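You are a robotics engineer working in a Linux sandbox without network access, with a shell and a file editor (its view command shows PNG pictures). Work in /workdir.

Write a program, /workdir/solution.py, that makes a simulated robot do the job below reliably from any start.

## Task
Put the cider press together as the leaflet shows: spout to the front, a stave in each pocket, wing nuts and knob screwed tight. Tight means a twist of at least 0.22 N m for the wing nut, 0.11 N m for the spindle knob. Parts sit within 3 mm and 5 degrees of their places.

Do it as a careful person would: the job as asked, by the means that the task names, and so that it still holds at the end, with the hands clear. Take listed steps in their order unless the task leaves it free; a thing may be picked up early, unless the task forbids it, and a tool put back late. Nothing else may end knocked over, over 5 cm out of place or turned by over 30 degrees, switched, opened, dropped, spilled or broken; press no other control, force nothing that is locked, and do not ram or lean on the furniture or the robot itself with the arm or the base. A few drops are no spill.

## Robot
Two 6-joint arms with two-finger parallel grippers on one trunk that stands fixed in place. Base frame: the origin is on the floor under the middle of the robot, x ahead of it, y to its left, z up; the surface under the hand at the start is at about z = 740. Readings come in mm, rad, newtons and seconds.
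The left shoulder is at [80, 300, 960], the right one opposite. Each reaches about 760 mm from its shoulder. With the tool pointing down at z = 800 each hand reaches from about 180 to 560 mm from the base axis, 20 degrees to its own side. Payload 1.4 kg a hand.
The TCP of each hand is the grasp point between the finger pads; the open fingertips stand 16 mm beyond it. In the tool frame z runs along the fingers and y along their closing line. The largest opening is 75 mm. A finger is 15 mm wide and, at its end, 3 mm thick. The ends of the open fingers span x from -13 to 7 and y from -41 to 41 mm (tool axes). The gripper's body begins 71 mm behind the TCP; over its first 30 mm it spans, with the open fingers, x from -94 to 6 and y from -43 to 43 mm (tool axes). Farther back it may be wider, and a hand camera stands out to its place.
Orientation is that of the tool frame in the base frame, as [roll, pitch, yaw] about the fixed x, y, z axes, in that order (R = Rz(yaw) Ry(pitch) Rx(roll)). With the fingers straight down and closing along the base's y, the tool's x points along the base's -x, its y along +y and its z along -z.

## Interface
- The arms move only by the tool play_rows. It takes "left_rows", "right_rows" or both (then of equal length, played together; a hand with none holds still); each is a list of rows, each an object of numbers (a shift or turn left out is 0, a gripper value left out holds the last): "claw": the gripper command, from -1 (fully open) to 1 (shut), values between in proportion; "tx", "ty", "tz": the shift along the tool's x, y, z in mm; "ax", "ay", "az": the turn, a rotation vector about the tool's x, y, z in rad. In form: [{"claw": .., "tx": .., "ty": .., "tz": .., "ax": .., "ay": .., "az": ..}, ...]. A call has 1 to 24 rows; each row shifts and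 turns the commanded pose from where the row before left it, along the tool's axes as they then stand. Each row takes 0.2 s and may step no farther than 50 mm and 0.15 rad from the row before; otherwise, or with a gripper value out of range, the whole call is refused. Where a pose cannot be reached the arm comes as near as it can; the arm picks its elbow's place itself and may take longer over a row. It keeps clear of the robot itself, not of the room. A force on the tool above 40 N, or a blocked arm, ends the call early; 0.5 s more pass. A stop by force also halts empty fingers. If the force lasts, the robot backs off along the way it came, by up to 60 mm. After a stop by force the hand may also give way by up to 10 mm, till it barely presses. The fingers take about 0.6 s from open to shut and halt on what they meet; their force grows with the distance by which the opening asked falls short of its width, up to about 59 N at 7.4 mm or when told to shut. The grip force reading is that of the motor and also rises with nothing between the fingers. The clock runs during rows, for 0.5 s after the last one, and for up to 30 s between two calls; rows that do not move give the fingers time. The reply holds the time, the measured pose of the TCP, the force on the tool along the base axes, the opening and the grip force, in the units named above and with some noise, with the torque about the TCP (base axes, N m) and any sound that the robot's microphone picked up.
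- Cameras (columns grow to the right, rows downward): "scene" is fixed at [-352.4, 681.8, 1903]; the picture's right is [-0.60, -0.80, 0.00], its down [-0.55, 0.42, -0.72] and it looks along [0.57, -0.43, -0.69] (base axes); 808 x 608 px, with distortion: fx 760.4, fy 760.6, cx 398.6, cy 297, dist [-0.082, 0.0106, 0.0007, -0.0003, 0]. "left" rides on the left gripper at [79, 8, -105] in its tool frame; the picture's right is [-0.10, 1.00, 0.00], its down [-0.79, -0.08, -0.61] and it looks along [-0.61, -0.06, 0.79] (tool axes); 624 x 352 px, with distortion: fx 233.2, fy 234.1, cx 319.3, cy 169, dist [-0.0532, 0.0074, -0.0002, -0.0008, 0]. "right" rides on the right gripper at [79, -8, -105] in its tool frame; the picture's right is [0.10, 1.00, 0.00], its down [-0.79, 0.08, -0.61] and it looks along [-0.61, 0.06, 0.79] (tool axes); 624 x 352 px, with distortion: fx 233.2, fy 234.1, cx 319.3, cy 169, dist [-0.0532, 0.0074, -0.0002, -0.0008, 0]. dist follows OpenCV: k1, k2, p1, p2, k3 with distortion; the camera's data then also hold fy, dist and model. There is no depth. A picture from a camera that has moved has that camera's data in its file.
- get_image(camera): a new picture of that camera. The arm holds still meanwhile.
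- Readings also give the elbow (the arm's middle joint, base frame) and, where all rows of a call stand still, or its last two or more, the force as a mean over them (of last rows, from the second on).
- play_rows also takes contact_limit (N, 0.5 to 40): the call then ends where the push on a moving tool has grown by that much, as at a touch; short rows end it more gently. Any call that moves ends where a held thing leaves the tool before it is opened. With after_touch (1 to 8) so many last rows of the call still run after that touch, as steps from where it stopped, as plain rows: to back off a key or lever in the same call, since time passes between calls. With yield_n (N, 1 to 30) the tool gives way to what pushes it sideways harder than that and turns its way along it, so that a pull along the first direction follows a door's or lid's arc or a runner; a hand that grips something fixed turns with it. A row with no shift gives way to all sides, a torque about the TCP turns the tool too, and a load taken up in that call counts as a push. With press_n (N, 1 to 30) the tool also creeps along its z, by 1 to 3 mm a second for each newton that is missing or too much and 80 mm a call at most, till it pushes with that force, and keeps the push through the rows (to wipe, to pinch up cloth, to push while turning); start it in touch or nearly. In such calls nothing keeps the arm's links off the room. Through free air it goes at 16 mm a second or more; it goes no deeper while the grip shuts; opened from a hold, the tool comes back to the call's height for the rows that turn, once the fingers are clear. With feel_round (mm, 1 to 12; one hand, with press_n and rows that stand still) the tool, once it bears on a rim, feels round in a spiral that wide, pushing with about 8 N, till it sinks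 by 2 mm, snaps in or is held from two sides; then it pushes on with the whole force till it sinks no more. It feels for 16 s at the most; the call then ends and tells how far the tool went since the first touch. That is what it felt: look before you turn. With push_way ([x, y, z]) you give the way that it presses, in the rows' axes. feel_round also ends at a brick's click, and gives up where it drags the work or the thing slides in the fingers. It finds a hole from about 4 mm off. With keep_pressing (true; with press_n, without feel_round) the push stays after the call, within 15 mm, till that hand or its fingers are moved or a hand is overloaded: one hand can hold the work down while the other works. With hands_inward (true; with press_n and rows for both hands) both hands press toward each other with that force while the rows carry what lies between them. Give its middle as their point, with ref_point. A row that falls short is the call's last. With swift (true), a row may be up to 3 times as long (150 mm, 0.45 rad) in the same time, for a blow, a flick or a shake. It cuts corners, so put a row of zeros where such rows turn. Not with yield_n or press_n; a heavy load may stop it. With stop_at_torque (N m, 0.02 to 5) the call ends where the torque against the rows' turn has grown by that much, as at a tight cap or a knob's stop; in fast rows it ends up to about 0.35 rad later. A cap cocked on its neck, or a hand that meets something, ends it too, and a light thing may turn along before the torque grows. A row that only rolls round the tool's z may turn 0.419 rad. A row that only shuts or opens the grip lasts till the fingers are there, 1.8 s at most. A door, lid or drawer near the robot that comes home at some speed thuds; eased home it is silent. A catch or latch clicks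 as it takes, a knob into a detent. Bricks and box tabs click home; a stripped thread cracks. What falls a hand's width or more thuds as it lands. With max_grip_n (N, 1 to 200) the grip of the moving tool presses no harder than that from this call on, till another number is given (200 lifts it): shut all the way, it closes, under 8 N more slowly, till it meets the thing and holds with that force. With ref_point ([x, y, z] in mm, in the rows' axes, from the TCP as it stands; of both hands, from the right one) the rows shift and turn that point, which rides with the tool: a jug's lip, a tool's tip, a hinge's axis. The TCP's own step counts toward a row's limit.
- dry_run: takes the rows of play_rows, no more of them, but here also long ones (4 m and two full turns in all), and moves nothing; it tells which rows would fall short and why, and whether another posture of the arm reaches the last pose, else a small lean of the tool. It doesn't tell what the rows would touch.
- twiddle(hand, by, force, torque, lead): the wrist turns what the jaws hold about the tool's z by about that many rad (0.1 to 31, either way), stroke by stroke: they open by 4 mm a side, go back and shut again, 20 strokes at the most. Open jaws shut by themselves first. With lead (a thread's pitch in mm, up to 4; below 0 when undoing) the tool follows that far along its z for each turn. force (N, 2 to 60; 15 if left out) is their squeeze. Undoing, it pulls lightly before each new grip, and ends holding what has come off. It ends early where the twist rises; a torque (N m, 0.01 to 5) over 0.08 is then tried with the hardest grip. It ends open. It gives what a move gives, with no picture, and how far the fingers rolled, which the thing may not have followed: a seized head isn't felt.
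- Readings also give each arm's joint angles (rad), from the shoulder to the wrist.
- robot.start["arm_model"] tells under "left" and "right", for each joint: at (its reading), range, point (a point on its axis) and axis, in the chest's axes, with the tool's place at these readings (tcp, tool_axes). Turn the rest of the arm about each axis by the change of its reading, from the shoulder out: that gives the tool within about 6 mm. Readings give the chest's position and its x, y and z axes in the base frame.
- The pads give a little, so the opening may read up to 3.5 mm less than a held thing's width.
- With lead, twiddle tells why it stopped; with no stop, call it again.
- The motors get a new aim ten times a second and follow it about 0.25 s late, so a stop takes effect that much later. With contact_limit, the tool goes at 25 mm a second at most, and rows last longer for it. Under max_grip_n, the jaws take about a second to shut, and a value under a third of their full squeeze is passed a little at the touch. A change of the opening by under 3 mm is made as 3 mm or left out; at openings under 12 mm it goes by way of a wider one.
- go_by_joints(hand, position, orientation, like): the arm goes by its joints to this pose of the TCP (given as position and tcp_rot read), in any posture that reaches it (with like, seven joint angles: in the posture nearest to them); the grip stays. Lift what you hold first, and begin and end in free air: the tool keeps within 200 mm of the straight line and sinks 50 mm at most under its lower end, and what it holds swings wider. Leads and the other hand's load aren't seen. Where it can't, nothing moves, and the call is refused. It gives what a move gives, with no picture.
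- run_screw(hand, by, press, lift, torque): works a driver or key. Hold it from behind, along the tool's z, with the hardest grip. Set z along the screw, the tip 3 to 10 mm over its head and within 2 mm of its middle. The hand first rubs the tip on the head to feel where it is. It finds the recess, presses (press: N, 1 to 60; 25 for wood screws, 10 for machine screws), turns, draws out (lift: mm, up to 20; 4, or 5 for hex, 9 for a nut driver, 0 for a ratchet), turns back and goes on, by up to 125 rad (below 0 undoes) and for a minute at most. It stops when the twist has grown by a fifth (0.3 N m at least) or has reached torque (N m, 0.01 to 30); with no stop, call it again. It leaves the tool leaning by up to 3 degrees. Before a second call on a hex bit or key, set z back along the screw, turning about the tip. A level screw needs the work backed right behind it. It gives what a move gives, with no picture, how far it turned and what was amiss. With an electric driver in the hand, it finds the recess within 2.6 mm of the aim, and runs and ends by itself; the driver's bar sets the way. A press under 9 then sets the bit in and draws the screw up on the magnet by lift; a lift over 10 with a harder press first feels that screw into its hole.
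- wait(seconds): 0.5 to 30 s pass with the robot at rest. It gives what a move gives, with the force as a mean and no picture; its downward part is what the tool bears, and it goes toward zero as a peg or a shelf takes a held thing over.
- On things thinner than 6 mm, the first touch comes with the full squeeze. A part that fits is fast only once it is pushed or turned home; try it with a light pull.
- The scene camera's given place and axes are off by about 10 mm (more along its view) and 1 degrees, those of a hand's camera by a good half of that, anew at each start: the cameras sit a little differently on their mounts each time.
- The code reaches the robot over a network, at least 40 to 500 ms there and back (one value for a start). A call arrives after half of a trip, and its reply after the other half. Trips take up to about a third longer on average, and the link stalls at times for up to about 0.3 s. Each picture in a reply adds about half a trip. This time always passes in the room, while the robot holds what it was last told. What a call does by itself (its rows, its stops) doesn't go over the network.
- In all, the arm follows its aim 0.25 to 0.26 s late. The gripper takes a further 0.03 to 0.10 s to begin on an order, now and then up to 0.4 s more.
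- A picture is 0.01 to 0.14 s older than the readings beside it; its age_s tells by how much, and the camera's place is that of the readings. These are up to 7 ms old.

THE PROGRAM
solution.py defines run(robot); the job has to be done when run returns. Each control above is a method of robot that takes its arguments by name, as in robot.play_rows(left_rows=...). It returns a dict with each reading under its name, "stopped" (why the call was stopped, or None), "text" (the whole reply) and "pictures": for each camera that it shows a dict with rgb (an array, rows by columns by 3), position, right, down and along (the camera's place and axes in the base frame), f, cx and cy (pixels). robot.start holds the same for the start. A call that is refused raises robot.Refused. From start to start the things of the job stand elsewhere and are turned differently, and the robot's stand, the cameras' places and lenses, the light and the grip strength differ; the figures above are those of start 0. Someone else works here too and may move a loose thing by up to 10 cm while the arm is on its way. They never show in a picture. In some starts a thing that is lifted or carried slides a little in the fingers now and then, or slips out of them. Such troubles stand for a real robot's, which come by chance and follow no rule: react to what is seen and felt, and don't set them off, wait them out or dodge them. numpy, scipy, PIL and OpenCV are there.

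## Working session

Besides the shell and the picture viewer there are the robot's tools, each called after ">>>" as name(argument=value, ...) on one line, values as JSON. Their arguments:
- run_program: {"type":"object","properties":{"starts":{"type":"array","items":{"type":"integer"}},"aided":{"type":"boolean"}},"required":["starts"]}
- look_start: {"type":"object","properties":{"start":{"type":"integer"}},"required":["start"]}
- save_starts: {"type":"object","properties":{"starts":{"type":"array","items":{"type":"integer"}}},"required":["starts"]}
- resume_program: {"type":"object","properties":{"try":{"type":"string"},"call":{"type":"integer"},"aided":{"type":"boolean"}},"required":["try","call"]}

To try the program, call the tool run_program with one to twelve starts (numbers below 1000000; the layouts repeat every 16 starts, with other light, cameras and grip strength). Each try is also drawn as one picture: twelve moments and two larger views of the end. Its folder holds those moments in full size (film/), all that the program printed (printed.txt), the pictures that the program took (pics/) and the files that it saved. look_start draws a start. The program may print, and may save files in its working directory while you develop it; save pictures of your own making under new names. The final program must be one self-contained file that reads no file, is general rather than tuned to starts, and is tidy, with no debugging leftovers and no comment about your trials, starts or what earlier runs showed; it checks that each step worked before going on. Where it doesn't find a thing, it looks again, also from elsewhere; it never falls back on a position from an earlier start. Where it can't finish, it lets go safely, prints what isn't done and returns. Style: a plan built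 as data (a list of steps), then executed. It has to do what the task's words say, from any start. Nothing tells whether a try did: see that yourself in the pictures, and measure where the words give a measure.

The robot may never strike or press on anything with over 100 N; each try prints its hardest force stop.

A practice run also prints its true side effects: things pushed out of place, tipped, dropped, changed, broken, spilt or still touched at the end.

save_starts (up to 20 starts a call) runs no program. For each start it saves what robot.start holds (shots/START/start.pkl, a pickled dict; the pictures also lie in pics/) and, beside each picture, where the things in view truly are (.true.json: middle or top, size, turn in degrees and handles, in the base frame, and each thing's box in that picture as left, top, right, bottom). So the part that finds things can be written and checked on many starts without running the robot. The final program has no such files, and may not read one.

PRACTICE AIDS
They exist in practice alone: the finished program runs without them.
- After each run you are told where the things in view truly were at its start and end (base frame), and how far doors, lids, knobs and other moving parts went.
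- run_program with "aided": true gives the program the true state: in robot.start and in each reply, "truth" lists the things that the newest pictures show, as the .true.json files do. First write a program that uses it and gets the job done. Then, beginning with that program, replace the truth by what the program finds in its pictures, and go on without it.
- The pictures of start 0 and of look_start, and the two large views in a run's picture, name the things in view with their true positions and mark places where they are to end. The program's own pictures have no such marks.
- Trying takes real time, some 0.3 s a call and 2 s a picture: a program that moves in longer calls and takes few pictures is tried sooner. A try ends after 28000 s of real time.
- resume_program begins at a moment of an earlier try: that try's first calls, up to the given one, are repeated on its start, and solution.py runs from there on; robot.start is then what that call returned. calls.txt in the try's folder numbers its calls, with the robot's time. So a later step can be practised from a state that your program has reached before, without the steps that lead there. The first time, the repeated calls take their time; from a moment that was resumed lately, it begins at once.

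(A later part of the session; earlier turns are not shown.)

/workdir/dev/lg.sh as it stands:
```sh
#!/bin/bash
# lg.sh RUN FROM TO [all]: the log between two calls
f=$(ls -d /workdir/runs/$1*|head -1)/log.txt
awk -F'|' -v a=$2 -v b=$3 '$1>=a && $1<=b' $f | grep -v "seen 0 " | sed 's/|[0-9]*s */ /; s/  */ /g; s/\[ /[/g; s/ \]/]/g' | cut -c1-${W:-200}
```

```bash
cd /workdir; cat src/o_handle.py src/p_screw.py src/q_job.py
```

```text
# ---------------------------------------------------------------- taking and putting


STANDOFFS = np.array([(r * math.cos(a), r * math.sin(a), z) for z in (16, 8, 0)
                      for r, a in ((0, 0), *((20, a) for a in degrees(0, 330, 30)))])


def mating_points(name):
    """Where a thing first meets its place."""
    height = {"pan": 12.0, "yoke": 18.0}.get(kind_of(name))
    return np.array([(0, y, height) for y in (-POST_Y, POST_Y)] if height else [(0, 0, 0.0)])


class Handler(Scout):
    """Arms that take things and put them in their places."""

    def fetch(self, name, hand, grip):
        """Take a thing, checking by eye where it lies and by the opening that it is held."""
        belief = self.belief

        def tool(far=0.0):
            pose = belief.pose(name) @ grip.pose
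            return moved(pose, far * way_out(pose))

        self.make_way(hand, [tool(), tool(BACK_OFF)], grip.opening)
        self.travel(hand, belief.joints_to_read(hand, tool(BACK_OFF)), grip.opening)
        for far in (22, 0):
            belief.loosen(name, spread(0.5, 0.5))
            if not self.look(hand, name).fits[name].good:
                raise Mishap(f"the {name} is not where it was")
            self.steer(hand, tool(far), 12)
        for _ in range(2):
            if gap(belief.pose(hand), tool())[0] > 1.5:
                self.steer(hand, tool())
        self.play(hand, [self.aim[hand]], 0)
        if abs(belief.opening[hand] + 1.5 - grip.width) > 3:
            raise Mishap(f"the fingers closed to {belief.opening[hand]} mm on the {name}")
        belief.hang(name, hand)
        self.grips[hand] = grip
        belief.loosen(name, spread((0.7, 3, 0.7), (3, 1.5, 3)), belief.pose(hand) @ shift(*PAD))
        if grip.square:
            into = adjoint(grip.pose @ shift(*PAD))
            belief.pin(name, hand, inv(grip.pose), into @ spread((50, 0.3, 50), (grip.square, 50, grip.square)) @ into.T)
        self.steer(hand, moved(belief.pose(hand), (28 if kind_of(name) == "stave" else 20) * UP), 8)
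        self.check_hold(name)

    def check_hold(self, name, *others):
        """See how a thing sits in the fingers."""
        belief, hand = self.belief, self.belief.parent[name]
        if abs(belief.opening[hand] + 1.5 - self.grips[hand].width) > 3:
            raise Mishap(f"the {name} has left the fingers")
        belief.loosen(name, spread((0.5, 0.05, 0.5), (0.1, 1, 0.1)), belief.pose(hand) @ shift(*PAD))
        view = self.view(hand)
        view.match(name)
        view.correct(others, skip=[name], most=2)
        return view

    def tool_for(self, name, place, height=0.0):
        """The tool's pose with which the held thing is that far above its place."""
        return moved(self.belief.pose(place.parent) @ place.pose @ inv(self.belief.local[name]), height * UP)

    def off(self, name, place):
        """How a thing is off its place, in the axes of that place."""
        return six_of(inv(self.belief.pose(place.parent) @ place.pose) @ self.belief.pose(name))

    def put(self, name, place):
        belief, hand = self.belief, self.belief.parent[name]
        width = self.grips[hand].width
        self.make_way(hand, [self.tool_for(name, place, height) for height in (0, place.rise)], width)
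        tools = np.array([moved(self.tool_for(name, place, place.rise), way) for way in STANDOFFS])
        joints = belief.joints_to_read(hand, tools)
        worth = np.minimum(Room(belief, hand).clearance(tools, width, held_points(belief, hand)), 12)
        worth += 300 * np.minimum(joint_room(joints) - LEAST_ROOM, 0) + STANDOFFS[:, 2] / 8 - np.hypot(*STANDOFFS.T[:2]) / 6
        self.travel(hand, joints[worth.argmax()])
        self.check_hold(name)
        if place.twist:
            self.start_thread(name, place)
        else:
            if place.final:
                self.insert(name, place)
            self.steer(hand, self.tool_for(name, place), 14, push=NO_PUSH)
            if not place.drop:
                self.steer(hand, self.tool_for(name, place, -1), push=-belief.load(hand)[0] * UP)
                self.off(name, place)
        self.let_go(name, place)

    def doubt(self, name, place):
        """How unsure it is where a thing's holes or foot are beside what they go onto or into."""
        cov = self.belief.relation(name, place.parent)[2]
        intos = [adjoint(shift(*-point))[:2] for point in mating_points(name)]
        return math.sqrt(max(np.linalg.eigvalsh(into @ cov @ into.T)[-1] for into in intos))

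    def align(self, name, place, height, careful):
        """Bring a thing to a height above its place, by the hand's own camera and if need be by the other's."""
        belief, hand = self.belief, self.belief.parent[name]
        self.steer(hand, self.tool_for(name, place, height + 3))
        self.check_hold(name, place.parent)
        if careful or self.doubt(name, place) > 0.5:
            around = [(r * math.cos(a), r * math.sin(a), z) for r, z in ((20, 4), (20, -9)) for a in degrees(0, 300, 60)]
            points = apply(belief.pose(name), (mating_points(name)[:, None] + around).reshape(-1, 3))
            low = belief.links_at(hand, belief.joints_to_read(hand, self.tool_for(name, place)))
            self.observe(OTHER[hand], points, (place.parent, name), arm_shapes(low, FULL_OPENING / 2))
        for _ in range(3):
            self.steer(hand, self.tool_for(name, place, height))
            self.doubt(name, place)
            if length(self.off(name, place)[:2]) < 1.2:
                break

    def insert(self, name, place):
        """Get a thing started in or on its place: straight in, else feeling round with a light touch."""
        belief, hand, entry = self.belief, self.belief.parent[name], place.rise - HOVER
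        for attempt in range(4):
            self.align(name, place, entry + 3, attempt > 0)
            self.steer(hand, self.tool_for(name, place, entry - 6), 1.5, push=NO_PUSH)
            for radius in (2.5, 4.5):
                if self.off(name, place)[2] < entry - 3:
                    return
                self.feel_round(name, place, entry - 1, radius)
            if self.off(name, place)[2] < entry - 3:
                return
            self.steer(hand, self.tool_for(name, place, place.rise), push=NO_PUSH)
        raise Mishap(f"the {name} does not go in")

    def feel_round(self, name, place, height, radius):
        """Slide a thing round in a spiral under a light push, and then try it deeper."""
        belief, hand = self.belief, self.belief.parent[name]
        part = np.linspace(0, 1, 22)
        ways = np.c_[np.cos(part * 6 * PI), np.sin(part * 6 * PI), 0 * part] * (0.2 + 0.8 * part[:, None]) * radius
        middle = belief.reading_for(hand, self.tool_for(name, place, height))
        tools = [moved(middle, way) for way in (*ways, 0 * UP, -4 * UP)]
        self.drive(hand, joints_for(hand, np.array(tools)), push=-0.8 * UP)

    def start_thread(self, name, place):
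        """Press a nut or knob on its thread and turn it, till a light pull no longer lifts it."""
        hand = self.belief.parent[name]
        turned = [place._replace(pose=place.pose @ turn(2, -angle)) for angle in np.linspace(0, place.twist, 10)]
        for attempt in range(6):
            self.align(name, place, place.rise - HOVER + 3, attempt > 0)
            self.steer(hand, self.tool_for(name, place), 1.5, push=-1.5 * UP)
            if attempt:
                self.feel_round(name, place, 0, 1.5 + 0.5 * attempt)
            self.trace(hand, [self.tool_for(name, each) for each in turned], -2.5 * UP)
            low = self.belief.pose(hand)
            self.steer(hand, moved(low, 8 * UP), 2, push=NO_PUSH)
            if self.belief.pose(hand)[2, 3] - low[2, 3] < 4.5:
                self.steer(hand, low, push=NO_PUSH)
                return
        raise Mishap(f"the {name} does not catch its thread")

    def let_go(self, name, place):
        belief, hand = self.belief, self.belief.parent[name]
        grip = self.grips.pop(hand)
        belief.hang(name, place.parent)
        self.steer(hand, belief.pose(hand), opening=grip.opening, push=NO_PUSH)
        if not place.twist:
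            belief.local[name] = shift(z=-place.drop) @ belief.local[name]
        belief.loosen(name, spread(1.5, 2))
        tool = belief.pose(hand)
        self.steer(hand, moved(tool, BACK_OFF * way_out(tool)), 15)
        self.look(hand, name)
# ---------------------------------------------------------------- screwing

# For each kind of screw: its width between the pads, the opening that passes round it, the pads' height on it,
# its pitch, and the angles from its wings to the pads between which closing fingers take hold of it.
Screw = collections.namedtuple("Screw", "width opening height pitch window")
SCREWS = {"nut": Screw(18.8, 58, 12, 1.5, (-60 * DEG, 15 * DEG)), "knob": Screw(26, 40, 13.5, 1.25, (-PI, PI))}
WING_ON_PAD = -24 * DEG
HEADINGS = degrees(-180, 175, 5)


def screw_tools(axis, screw, headings, tilt):
    """The tool's poses round a screw's axis."""
    return axis @ turn(2, np.asarray(headings)) @ tool_pose((0, 0, screw.height), 0, tilt) @ shift(*-PAD)


def find_sweep(belief, name, seat):
    """The hand and tilt that turn a screw farthest in one stroke, and the headings of that stroke, clockwise."""
    screw, home = SCREWS[kind_of(name)], belief.pose(belief.parent[name]) @ seat
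    sweeps = []
    for hand, tilt in itertools.product(HANDS, degrees(10, 70, 10)):
        tools = screw_tools(home, screw, HEADINGS, tilt)
        free = joint_room(belief.joints_to_read(hand, np.array([tools, moved(tools, 12 * UP)]))).min(0) > LEAST_ROOM
        if free.any():
            free[free] = Room(belief, hand, [name], False).clearance(tools[free], screw.opening) > 0
            span = max((list(run) for ok, run in itertools.groupby(range(len(free)), free.__getitem__) if ok),
                       key=len, default=[])[::-1]
            sweeps.append((min(len(span), 31) - 4 * abs(tilt - 0.5), hand, tilt, HEADINGS[span]))
    if not sweeps or max(sweep[0] for sweep in sweeps) < 6:
        raise Mishap(f"no hand can turn the {name}")
    return max(sweeps, key=lambda sweep: sweep[0])[1:]


class Fitter(Handler):
    """Arms that also run nuts and knobs down their threads."""

    def screw_down(self, name, seat, torque):
        """Turn a screw stroke by stroke till it lies on its seat and bears well over the twist asked for."""
        belief, screw = self.belief, SCREWS[kind_of(name)]
        hand, tilt, headings = find_sweep(belief, name, seat)

        def axis():
            return belief.pose(belief.parent[name]) @ seat @ shift(z=(inv(seat) @ belief.local[name])[2, 3])

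        def heading():
            closing = (inv(axis()) @ belief.pose(hand))[:3, 1]
            return math.atan2(-closing[0], closing[1])

        def swing(to, **options):
            count = math.ceil(abs(to - heading()) / 0.13 + 0.01)
            return self.trace(hand, screw_tools(axis(), screw, np.linspace(heading(), to, count + 1)[1:], tilt), **options)

        middle = screw_tools(axis(), screw, headings[len(headings) // 2], tilt)
        self.make_way(hand, screw_tools(axis(), screw, headings, tilt), screw.opening)
        self.travel(hand, belief.joints_to_read(hand, moved(middle, 35 * way_out(middle))), screw.opening)
        self.look(hand, name)
        self.steer(hand, screw_tools(axis(), screw, headings[len(headings) // 2], tilt), 10)
        for _ in range(60):
            self.look(hand, name, most=2)
            wings = yaw_of(inv(axis()) @ belief.pose(name))
            askew = wrap(headings - wings, PI)
            first = np.flatnonzero((askew > screw.window[0]) & (askew < screw.window[1]))[0]
            swing(headings[first])
            self.play(hand, [self.aim[hand]], 0)
            if abs(belief.opening[hand] + 1.5 - screw.width) > 3:
                raise Mishap(f"the fingers closed to {belief.opening[hand]} mm on the {name}")
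            tight = not swing(headings[-1], stop_at_torque=torque) and self.tighten(hand, axis(), torque, headings[-1] - heading())
            went = heading() - headings[first] + min(askew[first] - WING_ON_PAD, 0)
            self.play(hand, [self.aim[hand]], screw.opening)
            belief.local[name] = belief.local[name] @ stand(0, 0, screw.pitch * went / (2 * PI), went)
            belief.loosen(name, spread((0.1, 0.1, 0.4), (0.5, 0.5, 15)))
            if tight:
                break
        tool = belief.pose(hand)
        self.steer(hand, moved(tool, BACK_OFF * way_out(tool)), 15)
        self.look(hand, name)

    def tighten(self, hand, axis, torque, room):
        """Turn on in small steps; the answer says whether the twist stayed well above the one asked for."""
        tool, twists = self.belief.pose(hand), []
        for angle in np.arange(0, max(room, -50 * DEG), -4 * DEG)[1:]:
            self.trace(hand, [axis @ turn(2, angle) @ inv(axis) @ tool] * 2)
            twists.append(self.twist(hand, axis))
            if len(twists) > 2 and np.mean(twists[-3:]) > 2 * torque + 0.05:
                return True
        return False
# ---------------------------------------------------------------- the job


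class Job(Fitter):
    def __init__(self, robot):
        super().__init__(robot)
        self.grips, self.seated, self.seats = {}, [], {}

    def bring(self, name, goals):
        """Take a thing to one of some places, by way of the table if one grip will not do."""
        for _ in range(10):
            held = self.grips.get(self.belief.parent[name])
            rise = 28 if kind_of(name) == "stave" else 20
            transfer = Transfers(self.belief, name, goals, rise, held=held).search()
            if transfer is None or transfer.cost > 14:
                transfer = Transfers(self.belief, name, goals, rise, held=held).search(
                    table_places(self.belief, name)) or transfer
            if transfer is None:
                raise Mishap(f"no grip takes the {name} to its place")
            if not held:
                self.fetch(name, transfer.hand, transfer.grip)
                continue
            self.put(name, transfer.place)
            if any(transfer.place is goal for goal in goals):
                return transfer.place
        raise Mishap(f"the {name} does not get to its place")

    def do(self, step):
        belief = self.belief
        seats = self.seats.setdefault(step.name, list(step.seats))
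        name = min((n for n in belief.things() if kind_of(n) == step.name and n not in self.seated),
                   key=lambda n: belief.pose(n)[0, 3])
        if step.name == "stave" and len(seats) == len(step.seats):
            seats[:] = pocket_order(belief, name, step)
        place = self.bring(name, seat_places(step, seats[:1] if step.name == "stave" else seats))
        seat = seats.pop(int(np.argmin([length(seat[:3, 3] - place.pose[:3, 3]) for seat in seats])))
        if step.torque:
            self.screw_down(name, seat, step.torque)
        self.seated.append(name)
```

```bash
cd /workdir; cat src/e_parts.py src/m_steps.py src/l_arms.py
```

```text
# ---------------------------------------------------------------- the parts

POST_Y, POST_TOP, BASE_TOP, SPINDLE_TOP = 102.0, 215.7, 24.8, 102.4
POCKET_ANGLES = degrees(0, 320, 40)


def base_shape():
    pieces, marks, solids = [block((-79.4, 79.4), (-127.2, 127.2), (0, 24.4), "oak")], [], []
    for side in (-1, 1):
        pieces.append(lathe([(7.9, 24.4), (7.9, 173.7), (5.9, 175.7), (4.8, 175.7), (4.8, POST_TOP)], "steel",
                            shift(0, side * POST_Y), 20))
        marks += [mark for x in (-64.1, 64.1) for mark in circle(4.5, shift(x, side * 111.5, 24.4), 10)]
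        solids += [ring(0, 8, 24, 176, side * POST_Y), ring(0, 5, 176, 216, side * POST_Y)]
    return Shape(pieces, marks, solids + [box((-80, 80), (-128, 128), (0, BASE_TOP))])


def pan_shape():
    """The spout points toward -x."""
    pieces = [tube(76.95, 79.95, 0, 23.3, "red", n=54, notch=8 / 77), prism(polygon(24, 77.5), 0.5, 3.2, "red"),
              prism(polygon(9, 50.3), 3.2, 21, "red"), block((-103.8, -77), (-11, 11), (0, 3.2), "red")]
    near, far = apply(turn(2, -20 * DEG), [(50.3, 16.45, 0), (61.3, 16.45, 0)])[:, :2]
    for angle in POCKET_ANGLES:
        pieces.append(block((61.5, 64.75), (-10.85, 10.85), (3.2, 21), "red", turn(2, angle)))
        pieces.append(prism([near, far, far * (1, -1), near * (1, -1)], 3.2, 21, "red", turn(2, angle + 20 * DEG)))
    pieces += [block((-16.9, 16.9), (77, 117.9), (11.7, 21), "red", turn(2, angle)) for angle in (0, PI)]
    pieces += [block((-103.8, -78), ys, (0, 14.8), "red") for ys in ((8, 11), (-11, -8))]
    marks = circle(9, shift(0, POST_Y, 21)) + circle(9, shift(0, -POST_Y, 21))
    return Shape(pieces, marks, [ring(77, 80, 0, 24), ring(0, 80, 0, 4), ring(0, 65, 0, 21),
                                 box((-17, 17), (80, 118), (12, 21)), box((-17, 17), (-118, -80), (12, 21)),
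                                 box((-104, -80), (-11, 11), (0, 15))])


def yoke_shape():
    pieces = [block((-16.8, 16.8), (-122, 122), (18.1, 43.6), "oak"), prism(polygon(6, 13.4), 43.6, 52, "brass"),
              lathe([(7.2, 0), (7.2, 76.5), (11, 76.5), (11, 78.5), (3.7, 78.5), (3.7, SPINDLE_TOP)], "steel", n=16),
              block((-4.8, 4.8), (-4.8, 4.8), (78.5, 93.2), "steel")]
    marks = [mark for y in (-POST_Y, POST_Y) for z in (18.1, 43.6) for mark in circle(5.5, shift(0, y, z), 14)]
    return Shape(pieces, marks, [box((-17, 17), (-122, 122), (18, 44)), ring(0, 13.4, 44, 52), ring(0, 7.2, 0, 77),
                                 ring(0, 11, 76.5, 79), ring(0, 5, 79, SPINDLE_TOP)])


def wheel_shape():
    pieces = [lathe([(48 + 5.75 * math.cos(a), 5.5 + 5.75 * math.sin(a)) for a in degrees(0, 330, 30)], "green",
                    n=40, hollow=True), tube(5.5 * 2 ** 0.5, 11.85 * 2 ** 0.5, 0, 13, "green", turn(2, PI / 4), 4)]
    pieces += [block((11.85, 48), (-3.5, 3.5), (2.2, 8.5), "green", turn(2, a)) for a in degrees(0, 270, 90)]
    return Shape(pieces, (), [ring(42.5, 53.5, 0, 11), box((-12, 12), (-12, 12), (0, 13)),
                              box((-45, 45), (-3.5, 3.5), (2, 8.5)), box((-3.5, 3.5), (-45, 45), (2, 8.5))])


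def nut_shape():
    wing = [(7.5, 0), (22.6, 12.8), (22, 21), (15, 21.8), (7.5, 9.4)]
    pieces = [prism(wing, -1.8, 1.8, "brass", turn(2, angle) @ turn(0, PI / 2)) for angle in (0, PI)]
    return Shape(pieces + [tube(5.25, 9.4, 0, 10, "brass", n=20)], (),
                 [ring(0, 9.4, 0, 10), box((9, 22.6), (-1.8, 1.8), (4, 22)), box((-22.6, -9), (-1.8, 1.8), (4, 22))])


def leaflet_shape():
    board = block((0, 3), (-205, 205), (0, 296), "paper", turn(1, 30 * DEG))
    steps = [box((0.577 * z, 185), (-207, 207), (z, z + 32)) for z in range(0, 256, 32)]
    return Shape([board, block((3, 185), (-205, 205), (0, 2), "paper")], (), steps)


SHAPES = {
    "base": base_shape(), "pan": pan_shape(), "yoke": yoke_shape(), "wheel": wheel_shape(), "nut": nut_shape(),
    "stave": Shape([block((-4.6, 4.6), (-15.6, 15.6), (0, 99.8), "oak")], (), [box((-5, 5), (-16, 16), (0, 100))]),
    "hoop": Shape([lathe([(64, 0), (67, 0), (67, 20.4), (53.3, 20.4), (53.3, 17.4), (64, 17.4)], "steel", n=54,
                         hollow=True)], (), [ring(64, 67, 0, 20.4), ring(53.3, 67, 17.4, 20.4)]),
    "plate": Shape([lathe([(47, 0), (47, 15.4), (14.8, 15.4), (14.8, 99.3)], "oak", n=36)],
                   circle(10.7, shift(0, 0, 99.3)), [ring(0, 47, 0, 16), ring(0, 15, 0, 100)]),
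    "washer": Shape([tube(5.5, 12.5, 0, 1.9, "steel", n=24)], (), [ring(0, 12.5, 0, 2)]),
    "knob": Shape([lathe([(13, 0)] + [(13 * math.cos(a), 13 + 9.5 * math.sin(a)) for a in degrees(0, 84, 14)],
                         "black", n=20)], (), [ring(0, 13, 0, 22.5)]),
    "rack": boxes("pine", ((-59.7, 59.7), (-84.8, 84.8), (0, 25.5))),
    "rest": boxes("pine", ((-17.8, 17.8), (-50, 50), (0, 5.4)), ((-15.9, 15.9), (22.2, 29.8), (5.4, 13.6)),
                  ((-15.9, 15.9), (-29.8, -22.2), (5.4, 13.6))),
    "cradle": boxes("pine", ((-23.8, 23.8), (-50.3, 50.3), (0, 5.4)), ((-23.8, 23.8), (50.3, 69.9), (0, 27.3)),
                    ((-23.8, 23.8), (-69.9, -50.3), (0, 27.3))),
    "leaflet": leaflet_shape()}

WEIGHTS = dict(pan=5.3, stave=0.22, hoop=2.8, plate=1.2, yoke=2.8, washer=0.06, nut=0.35, wheel=3.0, knob=0.15)
STAVES = tuple(f"stave {k + 1}" for k in range(9))
WASHERS, NUTS = ("washer 1", "washer 2"), ("nut 1", "nut 2")
# What the rack and the washers' rest hold, and where.
CONTENTS = {
    "rack": dict(zip(STAVES, [stand(-33, y, 6, PI / 2) for y in range(-68, 69, 34)]
                     + [stand(33, y, 6, PI / 2) for y in range(-51, 52, 34)])),
    "rest": dict(zip(WASHERS, (shift(0, -26, 14), shift(0, 26, 14))))}


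def kind_of(name):
    return name.split()[0]


def shape_of(name):
    return SHAPES[kind_of(name)]
# ---------------------------------------------------------------- the plan

# A step puts a thing on another: the seats it may take, the yaws it may have there, how far above its seat it first
# meets what it goes onto or into, how far above the seat it may be let go, and the twist it must take (N m).
Step = collections.namedtuple("Step", "name on seats yaws entry drops torque", defaults=((0,), 0.0))
YOKE_SEAT = 158.0
POCKETS = [turn(2, angle) @ shift(56, 0, 3.2) for angle in POCKET_ANGLES]
POSTS = [shift(0, side * POST_Y, YOKE_SEAT + 43.6) for side in (1, -1)]

PLAN = [
    Step("pan", "base", [shift(z=BASE_TOP)], [0], 179.2),
    *(Step("stave", "pan", POCKETS, ALONG, 17.8, (0, 4, 8)) for _ in POCKETS),
    Step("hoop", "pan", [shift(z=85.8)], ALL_ROUND, 17.4, (8, 11)),
    Step("plate", "pan", [shift(z=21)], ALL_ROUND, 85.2),
    Step("yoke", "base", [shift(z=YOKE_SEAT)], ALONG, 39.6),
    *(Step("washer", "base", POSTS, ALL_ROUND, 14.1, (5, 7)) for _ in POSTS),
    *(Step("nut", "base", [post @ shift(z=2.5) for post in POSTS], ALL_ROUND, 11.6, (9,), 0.22) for _ in POSTS),
    Step("wheel", "yoke", [shift(z=78.5)], degrees(0, 270, 90), 23.9),
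    Step("knob", "yoke", [shift(z=91.5)], ALL_ROUND, 10.9, (8,), 0.11)]
HOVER = 9.0


def seat_places(step, seats):
    return [Place(step.on, seat @ stand(0, 0, drop, yaw), step.entry - drop + HOVER, drop, 0.8 * (step.torque > 0),
                  (drop - step.drops[0]) / 4, True) for seat in seats for yaw in step.yaws for drop in step.drops]


def pocket_order(belief, stave, step):
    """The order of the pockets that leaves the fingers the most room beside the staves already standing."""
    count, costs = len(step.seats), {}
    standing = [(shape_of(stave), belief.pose(step.on) @ seat) for seat in step.seats]
    for k, (before, after) in itertools.product(range(count), ((1, 1), (1, 0), (0, 1), (0, 0))):
        costs[k, before, after] = costs.get((k, 1, 1), np.inf)
        if costs[k, before, after] > 4:
            empty = {k, k if before else (k - 1) % count, k if after else (k + 1) % count}
            found = Transfers(belief, stave, seat_places(step, step.seats[k:k + 1]), 28,
                              [item for i, item in enumerate(standing) if i not in empty]).search()
            costs[k, before, after] = found.cost if found else 100
    # Each flag says that a pocket is filled after the next one round the ring.
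    later = min((flags for flags in itertools.product((0, 1), repeat=count) if 0 < sum(flags) < count),
                key=lambda flags: sum(costs[k, 1 - flags[k - 1], flags[k]] ** 2 for k in range(count)))
    order = []
    while len(order) < count:
        ready = [k for k in range(count) if k not in order and (later[k - 1] or (k - 1) % count in order)
                 and (not later[k] or (k + 1) % count in order)]
        order.append(max(ready, key=lambda k: standing[k][1][0, 3]))
    return [step.seats[k] for k in order]
# ---------------------------------------------------------------- moving the arms

# How far each joint trails its aim for friction, and how far it gives for each N m.
DEADBAND = np.array([0.05, 0.24, 0.16, 0.08, 0.08, 0.08]) * DEG
SOFTNESS = np.array([0.72, 0.72, 0.72, 5.7, 5.7, 5.7]) * DEG
ROW_MM, ROW_RAD, MOST_ROWS = 32.0, 0.11, 24
NO_PUSH = np.zeros(3)


class Mishap(Exception):
    """Something went otherwise than planned; a new look and a new try may mend it."""


class Arms:
    """The robot's controls, with the belief kept up to date."""

    def __init__(self, robot):
        self.robot, self.reply, self.belief = robot, robot.start, Belief()
        self.belief.begin(self.reply, self.reply["pictures"]["scene"])
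        self.aim = {hand: tool_read(self.reply, hand) for hand in HANDS}
        self.sag = {hand: np.zeros(6) for hand in HANDS}

    def view(self, camera):
        return View(self.belief, camera, self.robot.get_image(camera=camera)["pictures"][camera])

    def play(self, hand, aims, opening=None, **options):
        """Command the tool through some poses; the answer says whether it got through them."""
        aims = [pose for a, b in zip([self.aim[hand], *aims], aims) for pose in line(a, b, 48, 0.145)]
        rows = [dict(zip(("tx", "ty", "tz", "ax", "ay", "az"), six_of(inv(a) @ b).tolist()))
                for a, b in zip([self.aim[hand], *aims], aims)]
        if opening is not None:
            rows[0]["claw"] = float(np.clip(1 - 2 * opening / FULL_OPENING, -1, 1))
        for k in range(0, len(rows), MOST_ROWS):
            self.reply = self.robot.play_rows(**{hand + "_rows": rows[k:k + MOST_ROWS]}, **options)
            self.belief.read(self.reply)
            if self.reply["stopped"] or "out of reach" in self.reply["text"]:
                self.aim[hand] = tool_read(self.reply, hand)
                return False
        self.aim[hand] = aims[-1]
        return True

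    def drive(self, hand, joints, opening=None, push=None, **options):
        """Take the joints through some readings, leading each by its friction and its load.

        A push (N, in the base's axes) is what the tool would exert if it were held at those readings.  Without one
        the way is taken to be free, and what the arm falls short tells the load's weight.
        """
        belief, frames = self.belief, links(hand, joints)
        weight, centre = belief.load(hand)
        went = np.diff(np.r_[[belief.joints[hand]], joints], axis=0)
        lead = DEADBAND * np.clip(went / (0.15 * DEG), -1, 1) + self.sag[hand]
        lead += SOFTNESS * joint_torques(frames, centre, weight * UP + (0 if push is None else push))
        done = self.play(hand, list(links(hand, joints + lead)[-1]), opening, **options)
        self.short = joints[-1] - belief.joints[hand]
        if done and push is None:
            short, per_newton = self.short.copy(), SOFTNESS * joint_torques(frames, centre, UP)[-1]
            for name in belief.children(hand):
                more = per_newton @ short / (per_newton @ per_newton + (1.2 * DEG / weight) ** 2)
                belief.weights[kind_of(name)] += more
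                short -= more * per_newton
            self.sag[hand] = np.clip(self.sag[hand] + short - 0.7 * np.clip(short, -0.2 * DEG, 0.2 * DEG), -DEG, DEG)
        return done

    def follow(self, hand, postures, opening=None):
        """Go by the joints through some postures, halting briefly at each."""
        joints = []
        for start, end in zip([self.belief.joints[hand], *postures], postures):
            tools = links(hand, np.linspace(start, end, 9))[-1]
            rows = 8 * np.max([gap(a, b) for a, b in zip(tools, tools[1:])], 0) / (ROW_MM, ROW_RAD)
            part = np.linspace(0, 1, math.ceil(rows.max() * 1.15) + 2)[1:, None]
            joints += list(start + (end - start) * (part - 0.15 * np.sin(2 * PI * part) / (2 * PI)))
        return self.drive(hand, np.array(joints), opening)

    def trace(self, hand, poses, push=NO_PUSH, **options):
        """Go through some true poses while in touch with something."""
        tools = np.array([self.belief.reading_for(hand, pose) for pose in poses])
        return self.drive(hand, joints_for(hand, tools), push=push, **options)

    def twist(self, hand, axis):
        """The torque (N m) with which the last move left the tool pressing clockwise about a frame's z."""
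        twists = adjoint(inv(axis)) @ joint_twists(self.belief.arm(hand)[0])
        return -np.linalg.solve(twists.T, self.short / SOFTNESS)[5]

    def steer(self, hand, pose, pace=ROW_MM, opening=None, **options):
        """Go straight to where the tool truly is at a pose."""
        tools = line(tool_read(self.reply, hand), self.belief.reading_for(hand, pose), pace, ROW_RAD)
        return self.drive(hand, joints_for(hand, tools), opening, **options)
```

```bash
cd /workdir; W=190 dev/lg.sh 033 196 400 | grep -v "stave\|rack" | tail -130
```

```text
300 R base ok sup 0.83 seen 119 sur 1 [-0.3 -0.3 -0.2] [-0.1 0.1 -0.]
300 R nut 2 ok sup 0.68 seen 110 sur 0 [-0. -0.1 -0.2] [-0. 0.2 -0.5]
301 play 21 r [444.8 -109.2 963.4] F[-4.9 -1.2 -1.9] T[-0.04, -0.01, -0.06] w58.2
302 play 1 r [447.8 -109.1 963.7] F[-2.7 -1. 0.2] T[0.0, -0.05, 0.01] w16.5
303 play 21 {'stop_at_torque': 0.22} r [443.1 -105.1 962.9] F[3.3 3. 0.8] T[-0.02, -0.14, 0.12] w16.5
304 play 1 r [442.8 -104.1 962.6] F[0. 0.3 0.1] T[-0.06, -0.02, -0.02] w57.6
305 R yoke ok sup 0.59 seen 588 sur 2 [0.3 0.1 0.] [-0. 0.2 -0.1]
305 R base ok sup 0.82 seen 118 sur 5 [-0.8 -0.2 0.1] [-0.1 0.2 0.1]
305 R nut 2 ok sup 0.67 seen 106 sur 0 [-0.1 -0.1 -0.] [-0. -0.1 -0.5]
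306 play 21 r [445.8 -107.3 962.3] F[-8.8 -2.3 -2.4] T[0.08, 0.02, 0.0] w57.6
307 play 1 r [447.4 -107.4 962.7] F[1.7 1.4 1.1] T[0.04, 0.11, 0.1] w16.7
308 play 21 {'stop_at_torque': 0.22} r [447.2 -108.2 961.5] F[-3. -1.6 0.] T[0.05, 0.11, -0.02] w16.6 stopped in row 3 (right hand): the torque grew by the amount asked; the commanded pose i
309 play 2 r [446.4 -107. 961.1] F[-0.5 -1.5 0.8] T[0.0, -0.07, 0.37] w16.7
309 twist 0.50 lag [-0.1 -0.1 0.1 -0.3 0.5 1.5]
310 play 2 r [446.2 -106.8 960.6] F[-6.8 -2.5 -0.4] T[0.02, -0.04, 0.39] w16.9
310 twist 0.24 lag [-0. 0.1 -0.3 -0.1 0.7 2.1]
311 play 2 r [446.4 -107.3 960.8] F[2.3 -0.6 2.2] T[-0.09, 0.26, 0.53] w17.0
311 twist 0.89 lag [0.1 -0.2 0.3 -0.6 0.9 2.5]
312 play 1 r [446.7 -106.9 958.8] F[0.8 -0.1 0.8] T[0.01, 0.04, 0.04] w57.8
313 play 4 r [444.6 -119.5 1001.4] F[2.2 1.9 -0.4] T[-0.01, -0.04, -0.03] w57.8
314 R base ok sup 0.79 seen 129 sur 9 [-0.8 0.7 -0.2] [0.3 0.2 -0.]
314 R yoke ok sup 0.63 seen 276 sur 2 [0.2 -0.1 0.3] [-0. -0. 0.]
314 R cradle ok sup 0.78 seen 149 sur 2 [-0. 0.5 -0.3] [-0.1 0. -0.1]
314 R nut 2 ok sup 0.65 seen 90 sur 3 [0. 0.4 0.1] [1. -0.2 5.]
315 wait 0 {'seconds': 0.5} l [294.6 350.2 1089.6] F[0. 0.2 0.] T[0.03, -0.02, 0.01] w75.0 r [444.6 -119.4 1001.2] F[-0.1 -0.5 -0.2] T[-0.02, 0.0, 0.0] w57.8
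315 CHECKPOINT 17 
315 FETCH wheel right w 11.5 tilt 25 at [546.1 -216.1 739.9]
315 travel right
316 play 14 r [495.2 -210.7 804.4] F[-2.8 -0.4 1.6] T[0.0, 0.03, 0.01] w22.8
317 R base ok sup 0.88 seen 266 sur 12 [-0.5 2.4 0.4] [0.2 0.1 -0.]
317 R pan ok sup 0.84 seen 233 sur 11 [-0.5 -0.8 -0.] [0.1 0.2 0.3]
317 R wheel ok sup 0.70 seen 469 sur 3 [0.1 0.7 -0.5] [-0.4 -0. -0.3]
318 play 3 r [499.1 -203.5 776.4] F[-6.9 -0.9 0.8] T[0.04, -0.01, -0.02] w22.8
319 R base ok sup 0.86 seen 253 sur 3 [0.4 0.7 -0.2] [0.1 0.1 -0.1]
319 R pan ok sup 0.89 seen 188 sur 6 [-0.2 0.7 0.6] [0.1 0.1 0.2]
319 R wheel ok sup 0.69 seen 501 sur 2 [0.8 -0.1 -0.2] [0.2 -0.2 -0.2]
320 play 2 r [502.1 -199.7 755.1] F[-6. 0.1 1.1] T[-0.04, -0.01, 0.01] w22.8
321 play 1 r [502.3 -199.4 755.4] F[-0.6 -0.3 0.9] T[-0.03, 0.0, 0.05] w11.8
322 play 3 r [504.7 -199.6 776.8] F[-1.5 0.4 -2.4] T[-0.01, -0.01, -0.05] w11.6
323 R wheel ok sup 0.68 seen 499 sur 19 [-1.6 1.1 -11.4] [6.7 10.2 0.5]
323 R base ok sup 0.86 seen 285 sur 3 [0.8 0.6 0.4] [0.1 0. -0.1]
323 R pan ok sup 0.93 seen 131 sur 7 [-0.2 0.6 0.3] [0.1 0.1 0.2]
323 PUT wheel yoke [0. 0. 78.5] yaw 0 tilt 27 drop 0
323 travel right
324 play 21 r [403. 11.7 1046.3] F[-0.5 -0.3 -1.5] T[0.04, 0.15, 0.01] w11.4
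325 R wheel NO sup 0.21 seen 499 sur 3 [-0. -0.1 -0.1] [0. -0.5 0.2]
325 R base ok sup 0.83 seen 125 sur 1 [0.4 -0.1 0.4] [0. -0. -0.1]
325 R yoke ok sup 0.65 seen 296 sur 4 [-0. -0.5 -0.4] [0.1 0.1 -0.]
326 play 1 r [406.2 10.1 1029.5] F[6.7 6.3 1.1] T[-0.05, -0.08, 0.07] w11.4
327 R wheel NO sup 0.23 seen 492 sur 5 [0.1 -0. -0.7] [-1.6 0.6 -0.]
327 R base ok sup 0.82 seen 134 sur 9 [1. 0.4 0.9] [0.2 -0. -0.2]
327 R yoke ok sup 0.67 seen 293 sur 9 [0.6 -0.6 0.1] [0.1 0.1 0.1]
327 doubt 1.10 weight 2.23
328 play 17 l [476.2 154.8 1046.6] F[-4.3 -1.4 -0.3] T[0.0, -0.01, 0.09] w75.0
329 L nut 1 ok sup 0.72 seen 94 sur 10 [0.7 1.8 0.6] [1.4 -0.1 0.2]
329 L base NO sup 0.97 seen 7 sur 2 [-0. -0.2 0.4] [-0. 0. -0.]
329 L nut 2 ok sup 0.73 seen 12 sur 0 [0. 0.1 0.1] [-0.2 0.1 0.1]
329 L yoke ok sup 0.69 seen 159 sur 0 [-0. 0.3 0.1] [0. -0. -0.]
329 L wheel NO sup 0.30 seen 142 sur 1 [-0. -0.3 -0.1] [-0.8 0.2 -0.3]
330 play 1 r [406.1 11.2 1026.4] F[-2.7 -2.7 -4.2] T[0.06, 0.02, -0.01] w11.4
330 doubt 1.14 weight 1.70
330 off wheel [1.4 -0.5 31.] [-0. -0.9 -0.1]
331 play 1 r [406.2 11.1 1025.6] F[-3.1 -5. -5.3] T[0.01, -0.04, 0.02] w11.4
331 doubt 1.15 weight 1.59
331 off wheel [1.1 -0.3 29.8] [0.2 -0.4 -0.2]
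332 play 8 r [405.1 11.2 1024.2] F[0.2 0.6 2.9] T[-0.04, -0.13, -0.07] w11.4
332 off wheel [1. -0.9 29.2] [0.6 -1.3 -0.1]
333 play 24 r [404.6 11.7 1023.1] F[0.7 1.2 3.2] T[-0.06, -0.13, 0.0] w11.4
333 off wheel [0.6 -0.6 28.3] [-0.1 -1.3 -0.2]
334 play 24 r [404.3 11.2 1021.4] F[4.3 4.3 5.8] T[-0.1, -0.08, -0.03] w11.3
334 off wheel [-0.2 -0.5 26.2] [-0.1 -0.8 0.1]
335 play 1 r [404.3 11.2 1022.1] F[6.2 5.5 1.8] T[-0.04, 0.09, -0.05] w11.3
336 play 1 r [404.7 10.8 1021.6] F[1.8 2.8 0.6] T[0.0, -0.01, -0.04] w11.3
337 R wheel NO sup 0.29 seen 490 sur 18 [-1.2 -3.2 -1.6] [-5.5 2.9 -1.2]
337 R base ok sup 0.79 seen 153 sur 5 [-1.5 1.3 -0.1] [0.1 0.1 0.1]
337 R yoke ok sup 0.70 seen 291 sur 2 [-0.1 0.2 -0.7] [0. 0. -0.]
338 L nut 1 ok sup 0.71 seen 93 sur 5 [-0.7 0.6 0.5] [0.7 0.1 -0.2]
338 L base NO sup 0.00 seen 5 sur -1
338 L nut 2 ok sup 0.67 seen 14 sur 1 [-0.2 -0.1 -0.2] [-0.2 0.2 -0.2]
338 L yoke ok sup 0.65 seen 161 sur 3 [-0.5 0.1 0.] [-0. 0. -0.1]
338 L wheel NO sup 0.35 seen 88 sur 5 [-0.7 -0.9 0.1] [-3. 1.2 -0.9]
339 play 1 r [403.8 11.3 1021.7] F[6.9 5.2 2.] T[-0.1, 0.07, 0.0] w11.3
339 doubt 1.30 weight 1.62
339 off wheel [0. -0.8 26.4] [-0.4 -0.2 -0.]
340 play 6 r [403.9 11.5 1020.8] F[1.2 0.7 2.] T[-0.04, -0.03, -0.05] w11.3
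340 off wheel [0.1 -0.5 25.8] [0.3 -0.8 -0.1]
341 play 24 r [403.9 11.5 1020.3] F[2.6 2. 2.8] T[-0.04, -0.05, -0.09] w11.3
341 off wheel [-0.1 -0.4 25.2] [0.4 -0.8 -0.1]
342 play 24 r [403.9 11.8 1019.8] F[2.1 1.8 1.4] T[-0.03, -0.01, -0.02] w11.3
342 off wheel [-0.2 -0.3 24.3] [0.1 -0.3 -0.2]
343 play 1 r [404.4 11.6 1020.7] F[4.5 3.2 0.4] T[0.04, 0.03, 0.0] w11.3
344 play 1 r [404.3 11.7 1020.4] F[0.2 -1. -3.1] T[0.04, 0.01, -0.01] w11.3
345 R wheel NO sup 0.27 seen 501 sur 4 [-0.6 -1.6 0.2] [-1.2 0.6 -0.1]
345 R base ok sup 0.82 seen 153 sur 8 [-1.4 1.6 -0.2] [0.2 0. 0.1]
345 R yoke ok sup 0.70 seen 293 sur 2 [0. 0.4 -0.5] [-0. 0.1 0.]
346 L nut 1 ok sup 0.73 seen 90 sur 1 [0.1 0.2 0.] [0.5 -0.1 -0.1]
346 L base NO sup 0.00 seen 5 sur -1
346 L nut 2 ok sup 0.67 seen 14 sur 1 [-0.2 -0. -0.2] [-0.2 0.2 -0.1]
346 L yoke ok sup 0.63 seen 158 sur 3 [-0.4 0.3 -0.] [0. 0.1 -0.1]
346 L wheel NO sup 0.39 seen 87 sur 17 [-0.5 -1.2 -1.6] [-2. 2.8 -0.2]
347 play 1 r [404.2 11.6 1020.6] F[3.1 2.7 -2.1] T[0.03, 0.11, -0.06] w11.3
347 doubt 1.45 weight 2.52
347 off wheel [0.4 -1. 24.6] [-0.5 0.3 -0.2]
348 play 5 r [404.1 11.5 1019.7] F[2. 0. -0.7] T[0.01, 0.18, 0.05] w11.3
348 off wheel [0.3 -0.7 24.3] [0.5 -0.7 -0.1]
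349 play 24 r [404.1 11.5 1019.8] F[2.4 1.8 0.4] T[-0.04, 0.02, -0.06] w11.3
349 off wheel [0.2 -0.7 24.3] [0.5 -0.6 -0.2]
350 play 24 r [404.2 11.6 1020.1] F[4.4 3.5 2.4] T[-0.06, 0.06, -0.07] w11.3
350 off wheel [0.2 -0.5 24.5] [0.4 -0.5 -0.1]
351 play 1 r [404.5 11.7 1020.9] F[-3.2 -3.9 -9.9] T[0.02, 0.09, -0.07] w11.3
352 play 1 r [404.3 11.8 1021.] F[2.6 0.9 -2.7] T[0.02, 0.07, -0.08] w11.3
353 R wheel NO sup 0.30 seen 481 sur 24 [-2.4 -4.9 -0.6] [-7.9 3.7 -1.9]
353 R base ok sup 0.80 seen 151 sur 5 [-1.3 1.4 -0.1] [0.2 0.1 0.]
353 R yoke ok sup 0.69 seen 293 sur 1 [0. 0.2 -0.4] [-0. 0.1 0.]
354 L nut 1 ok sup 0.74 seen 88 sur 1 [-0. 0.4 0.2] [0.3 -0. -0.1]
354 L base NO sup 0.00 seen 4 sur -1
354 L nut 2 ok sup 0.69 seen 12 sur 1 [-0.1 -0. -0.2] [0. 0.3 0.1]
354 L yoke ok sup 0.65 seen 162 sur 0 [-0. 0.1 0.] [-0. 0. -0.]
354 L wheel NO sup 0.38 seen 107 sur 12 [-0.7 -1.4 -1.2] [-3. 3. -0.5]
355 play 1 r [404.1 11.9 1021.2] F[6.4 4.6 0.3] T[-0.03, 0.13, -0.11] w11.3
355 doubt 1.59 weight 2.99
355 off wheel [0.4 -0.6 25.1] [-0.1 0.1 -0.1]
356 play 5 r [404.1 11.8 1020.6] F[6.6 3.7 1.7] T[-0.09, 0.16, 0.01] w11.3
356 off wheel [0.3 -0.5 24.9] [0.5 -0.6 -0.2]
357 play 24 r [403.8 12. 1020.3] F[-2.8 -2.3 -5.4] T[0.06, 0.04, -0.05] w11.2
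357 off wheel [0.2 -0.5 24.8] [0.4 -0.8 -0.1]
358 play 24 r [403.9 11.8 1020.6] F[2.8 1.7 -0.9] T[-0.04, 0.07, -0.02] w11.2
358 off wheel [0.3 -0.6 25.1] [0.3 -0.7 0.]
359 play 1 r [404.4 11.7 1021.8] F[7.1 6. -1.7] T[-0.05, 0.06, -0.12] w11.2
359 MISHAP the wheel does not go in
```

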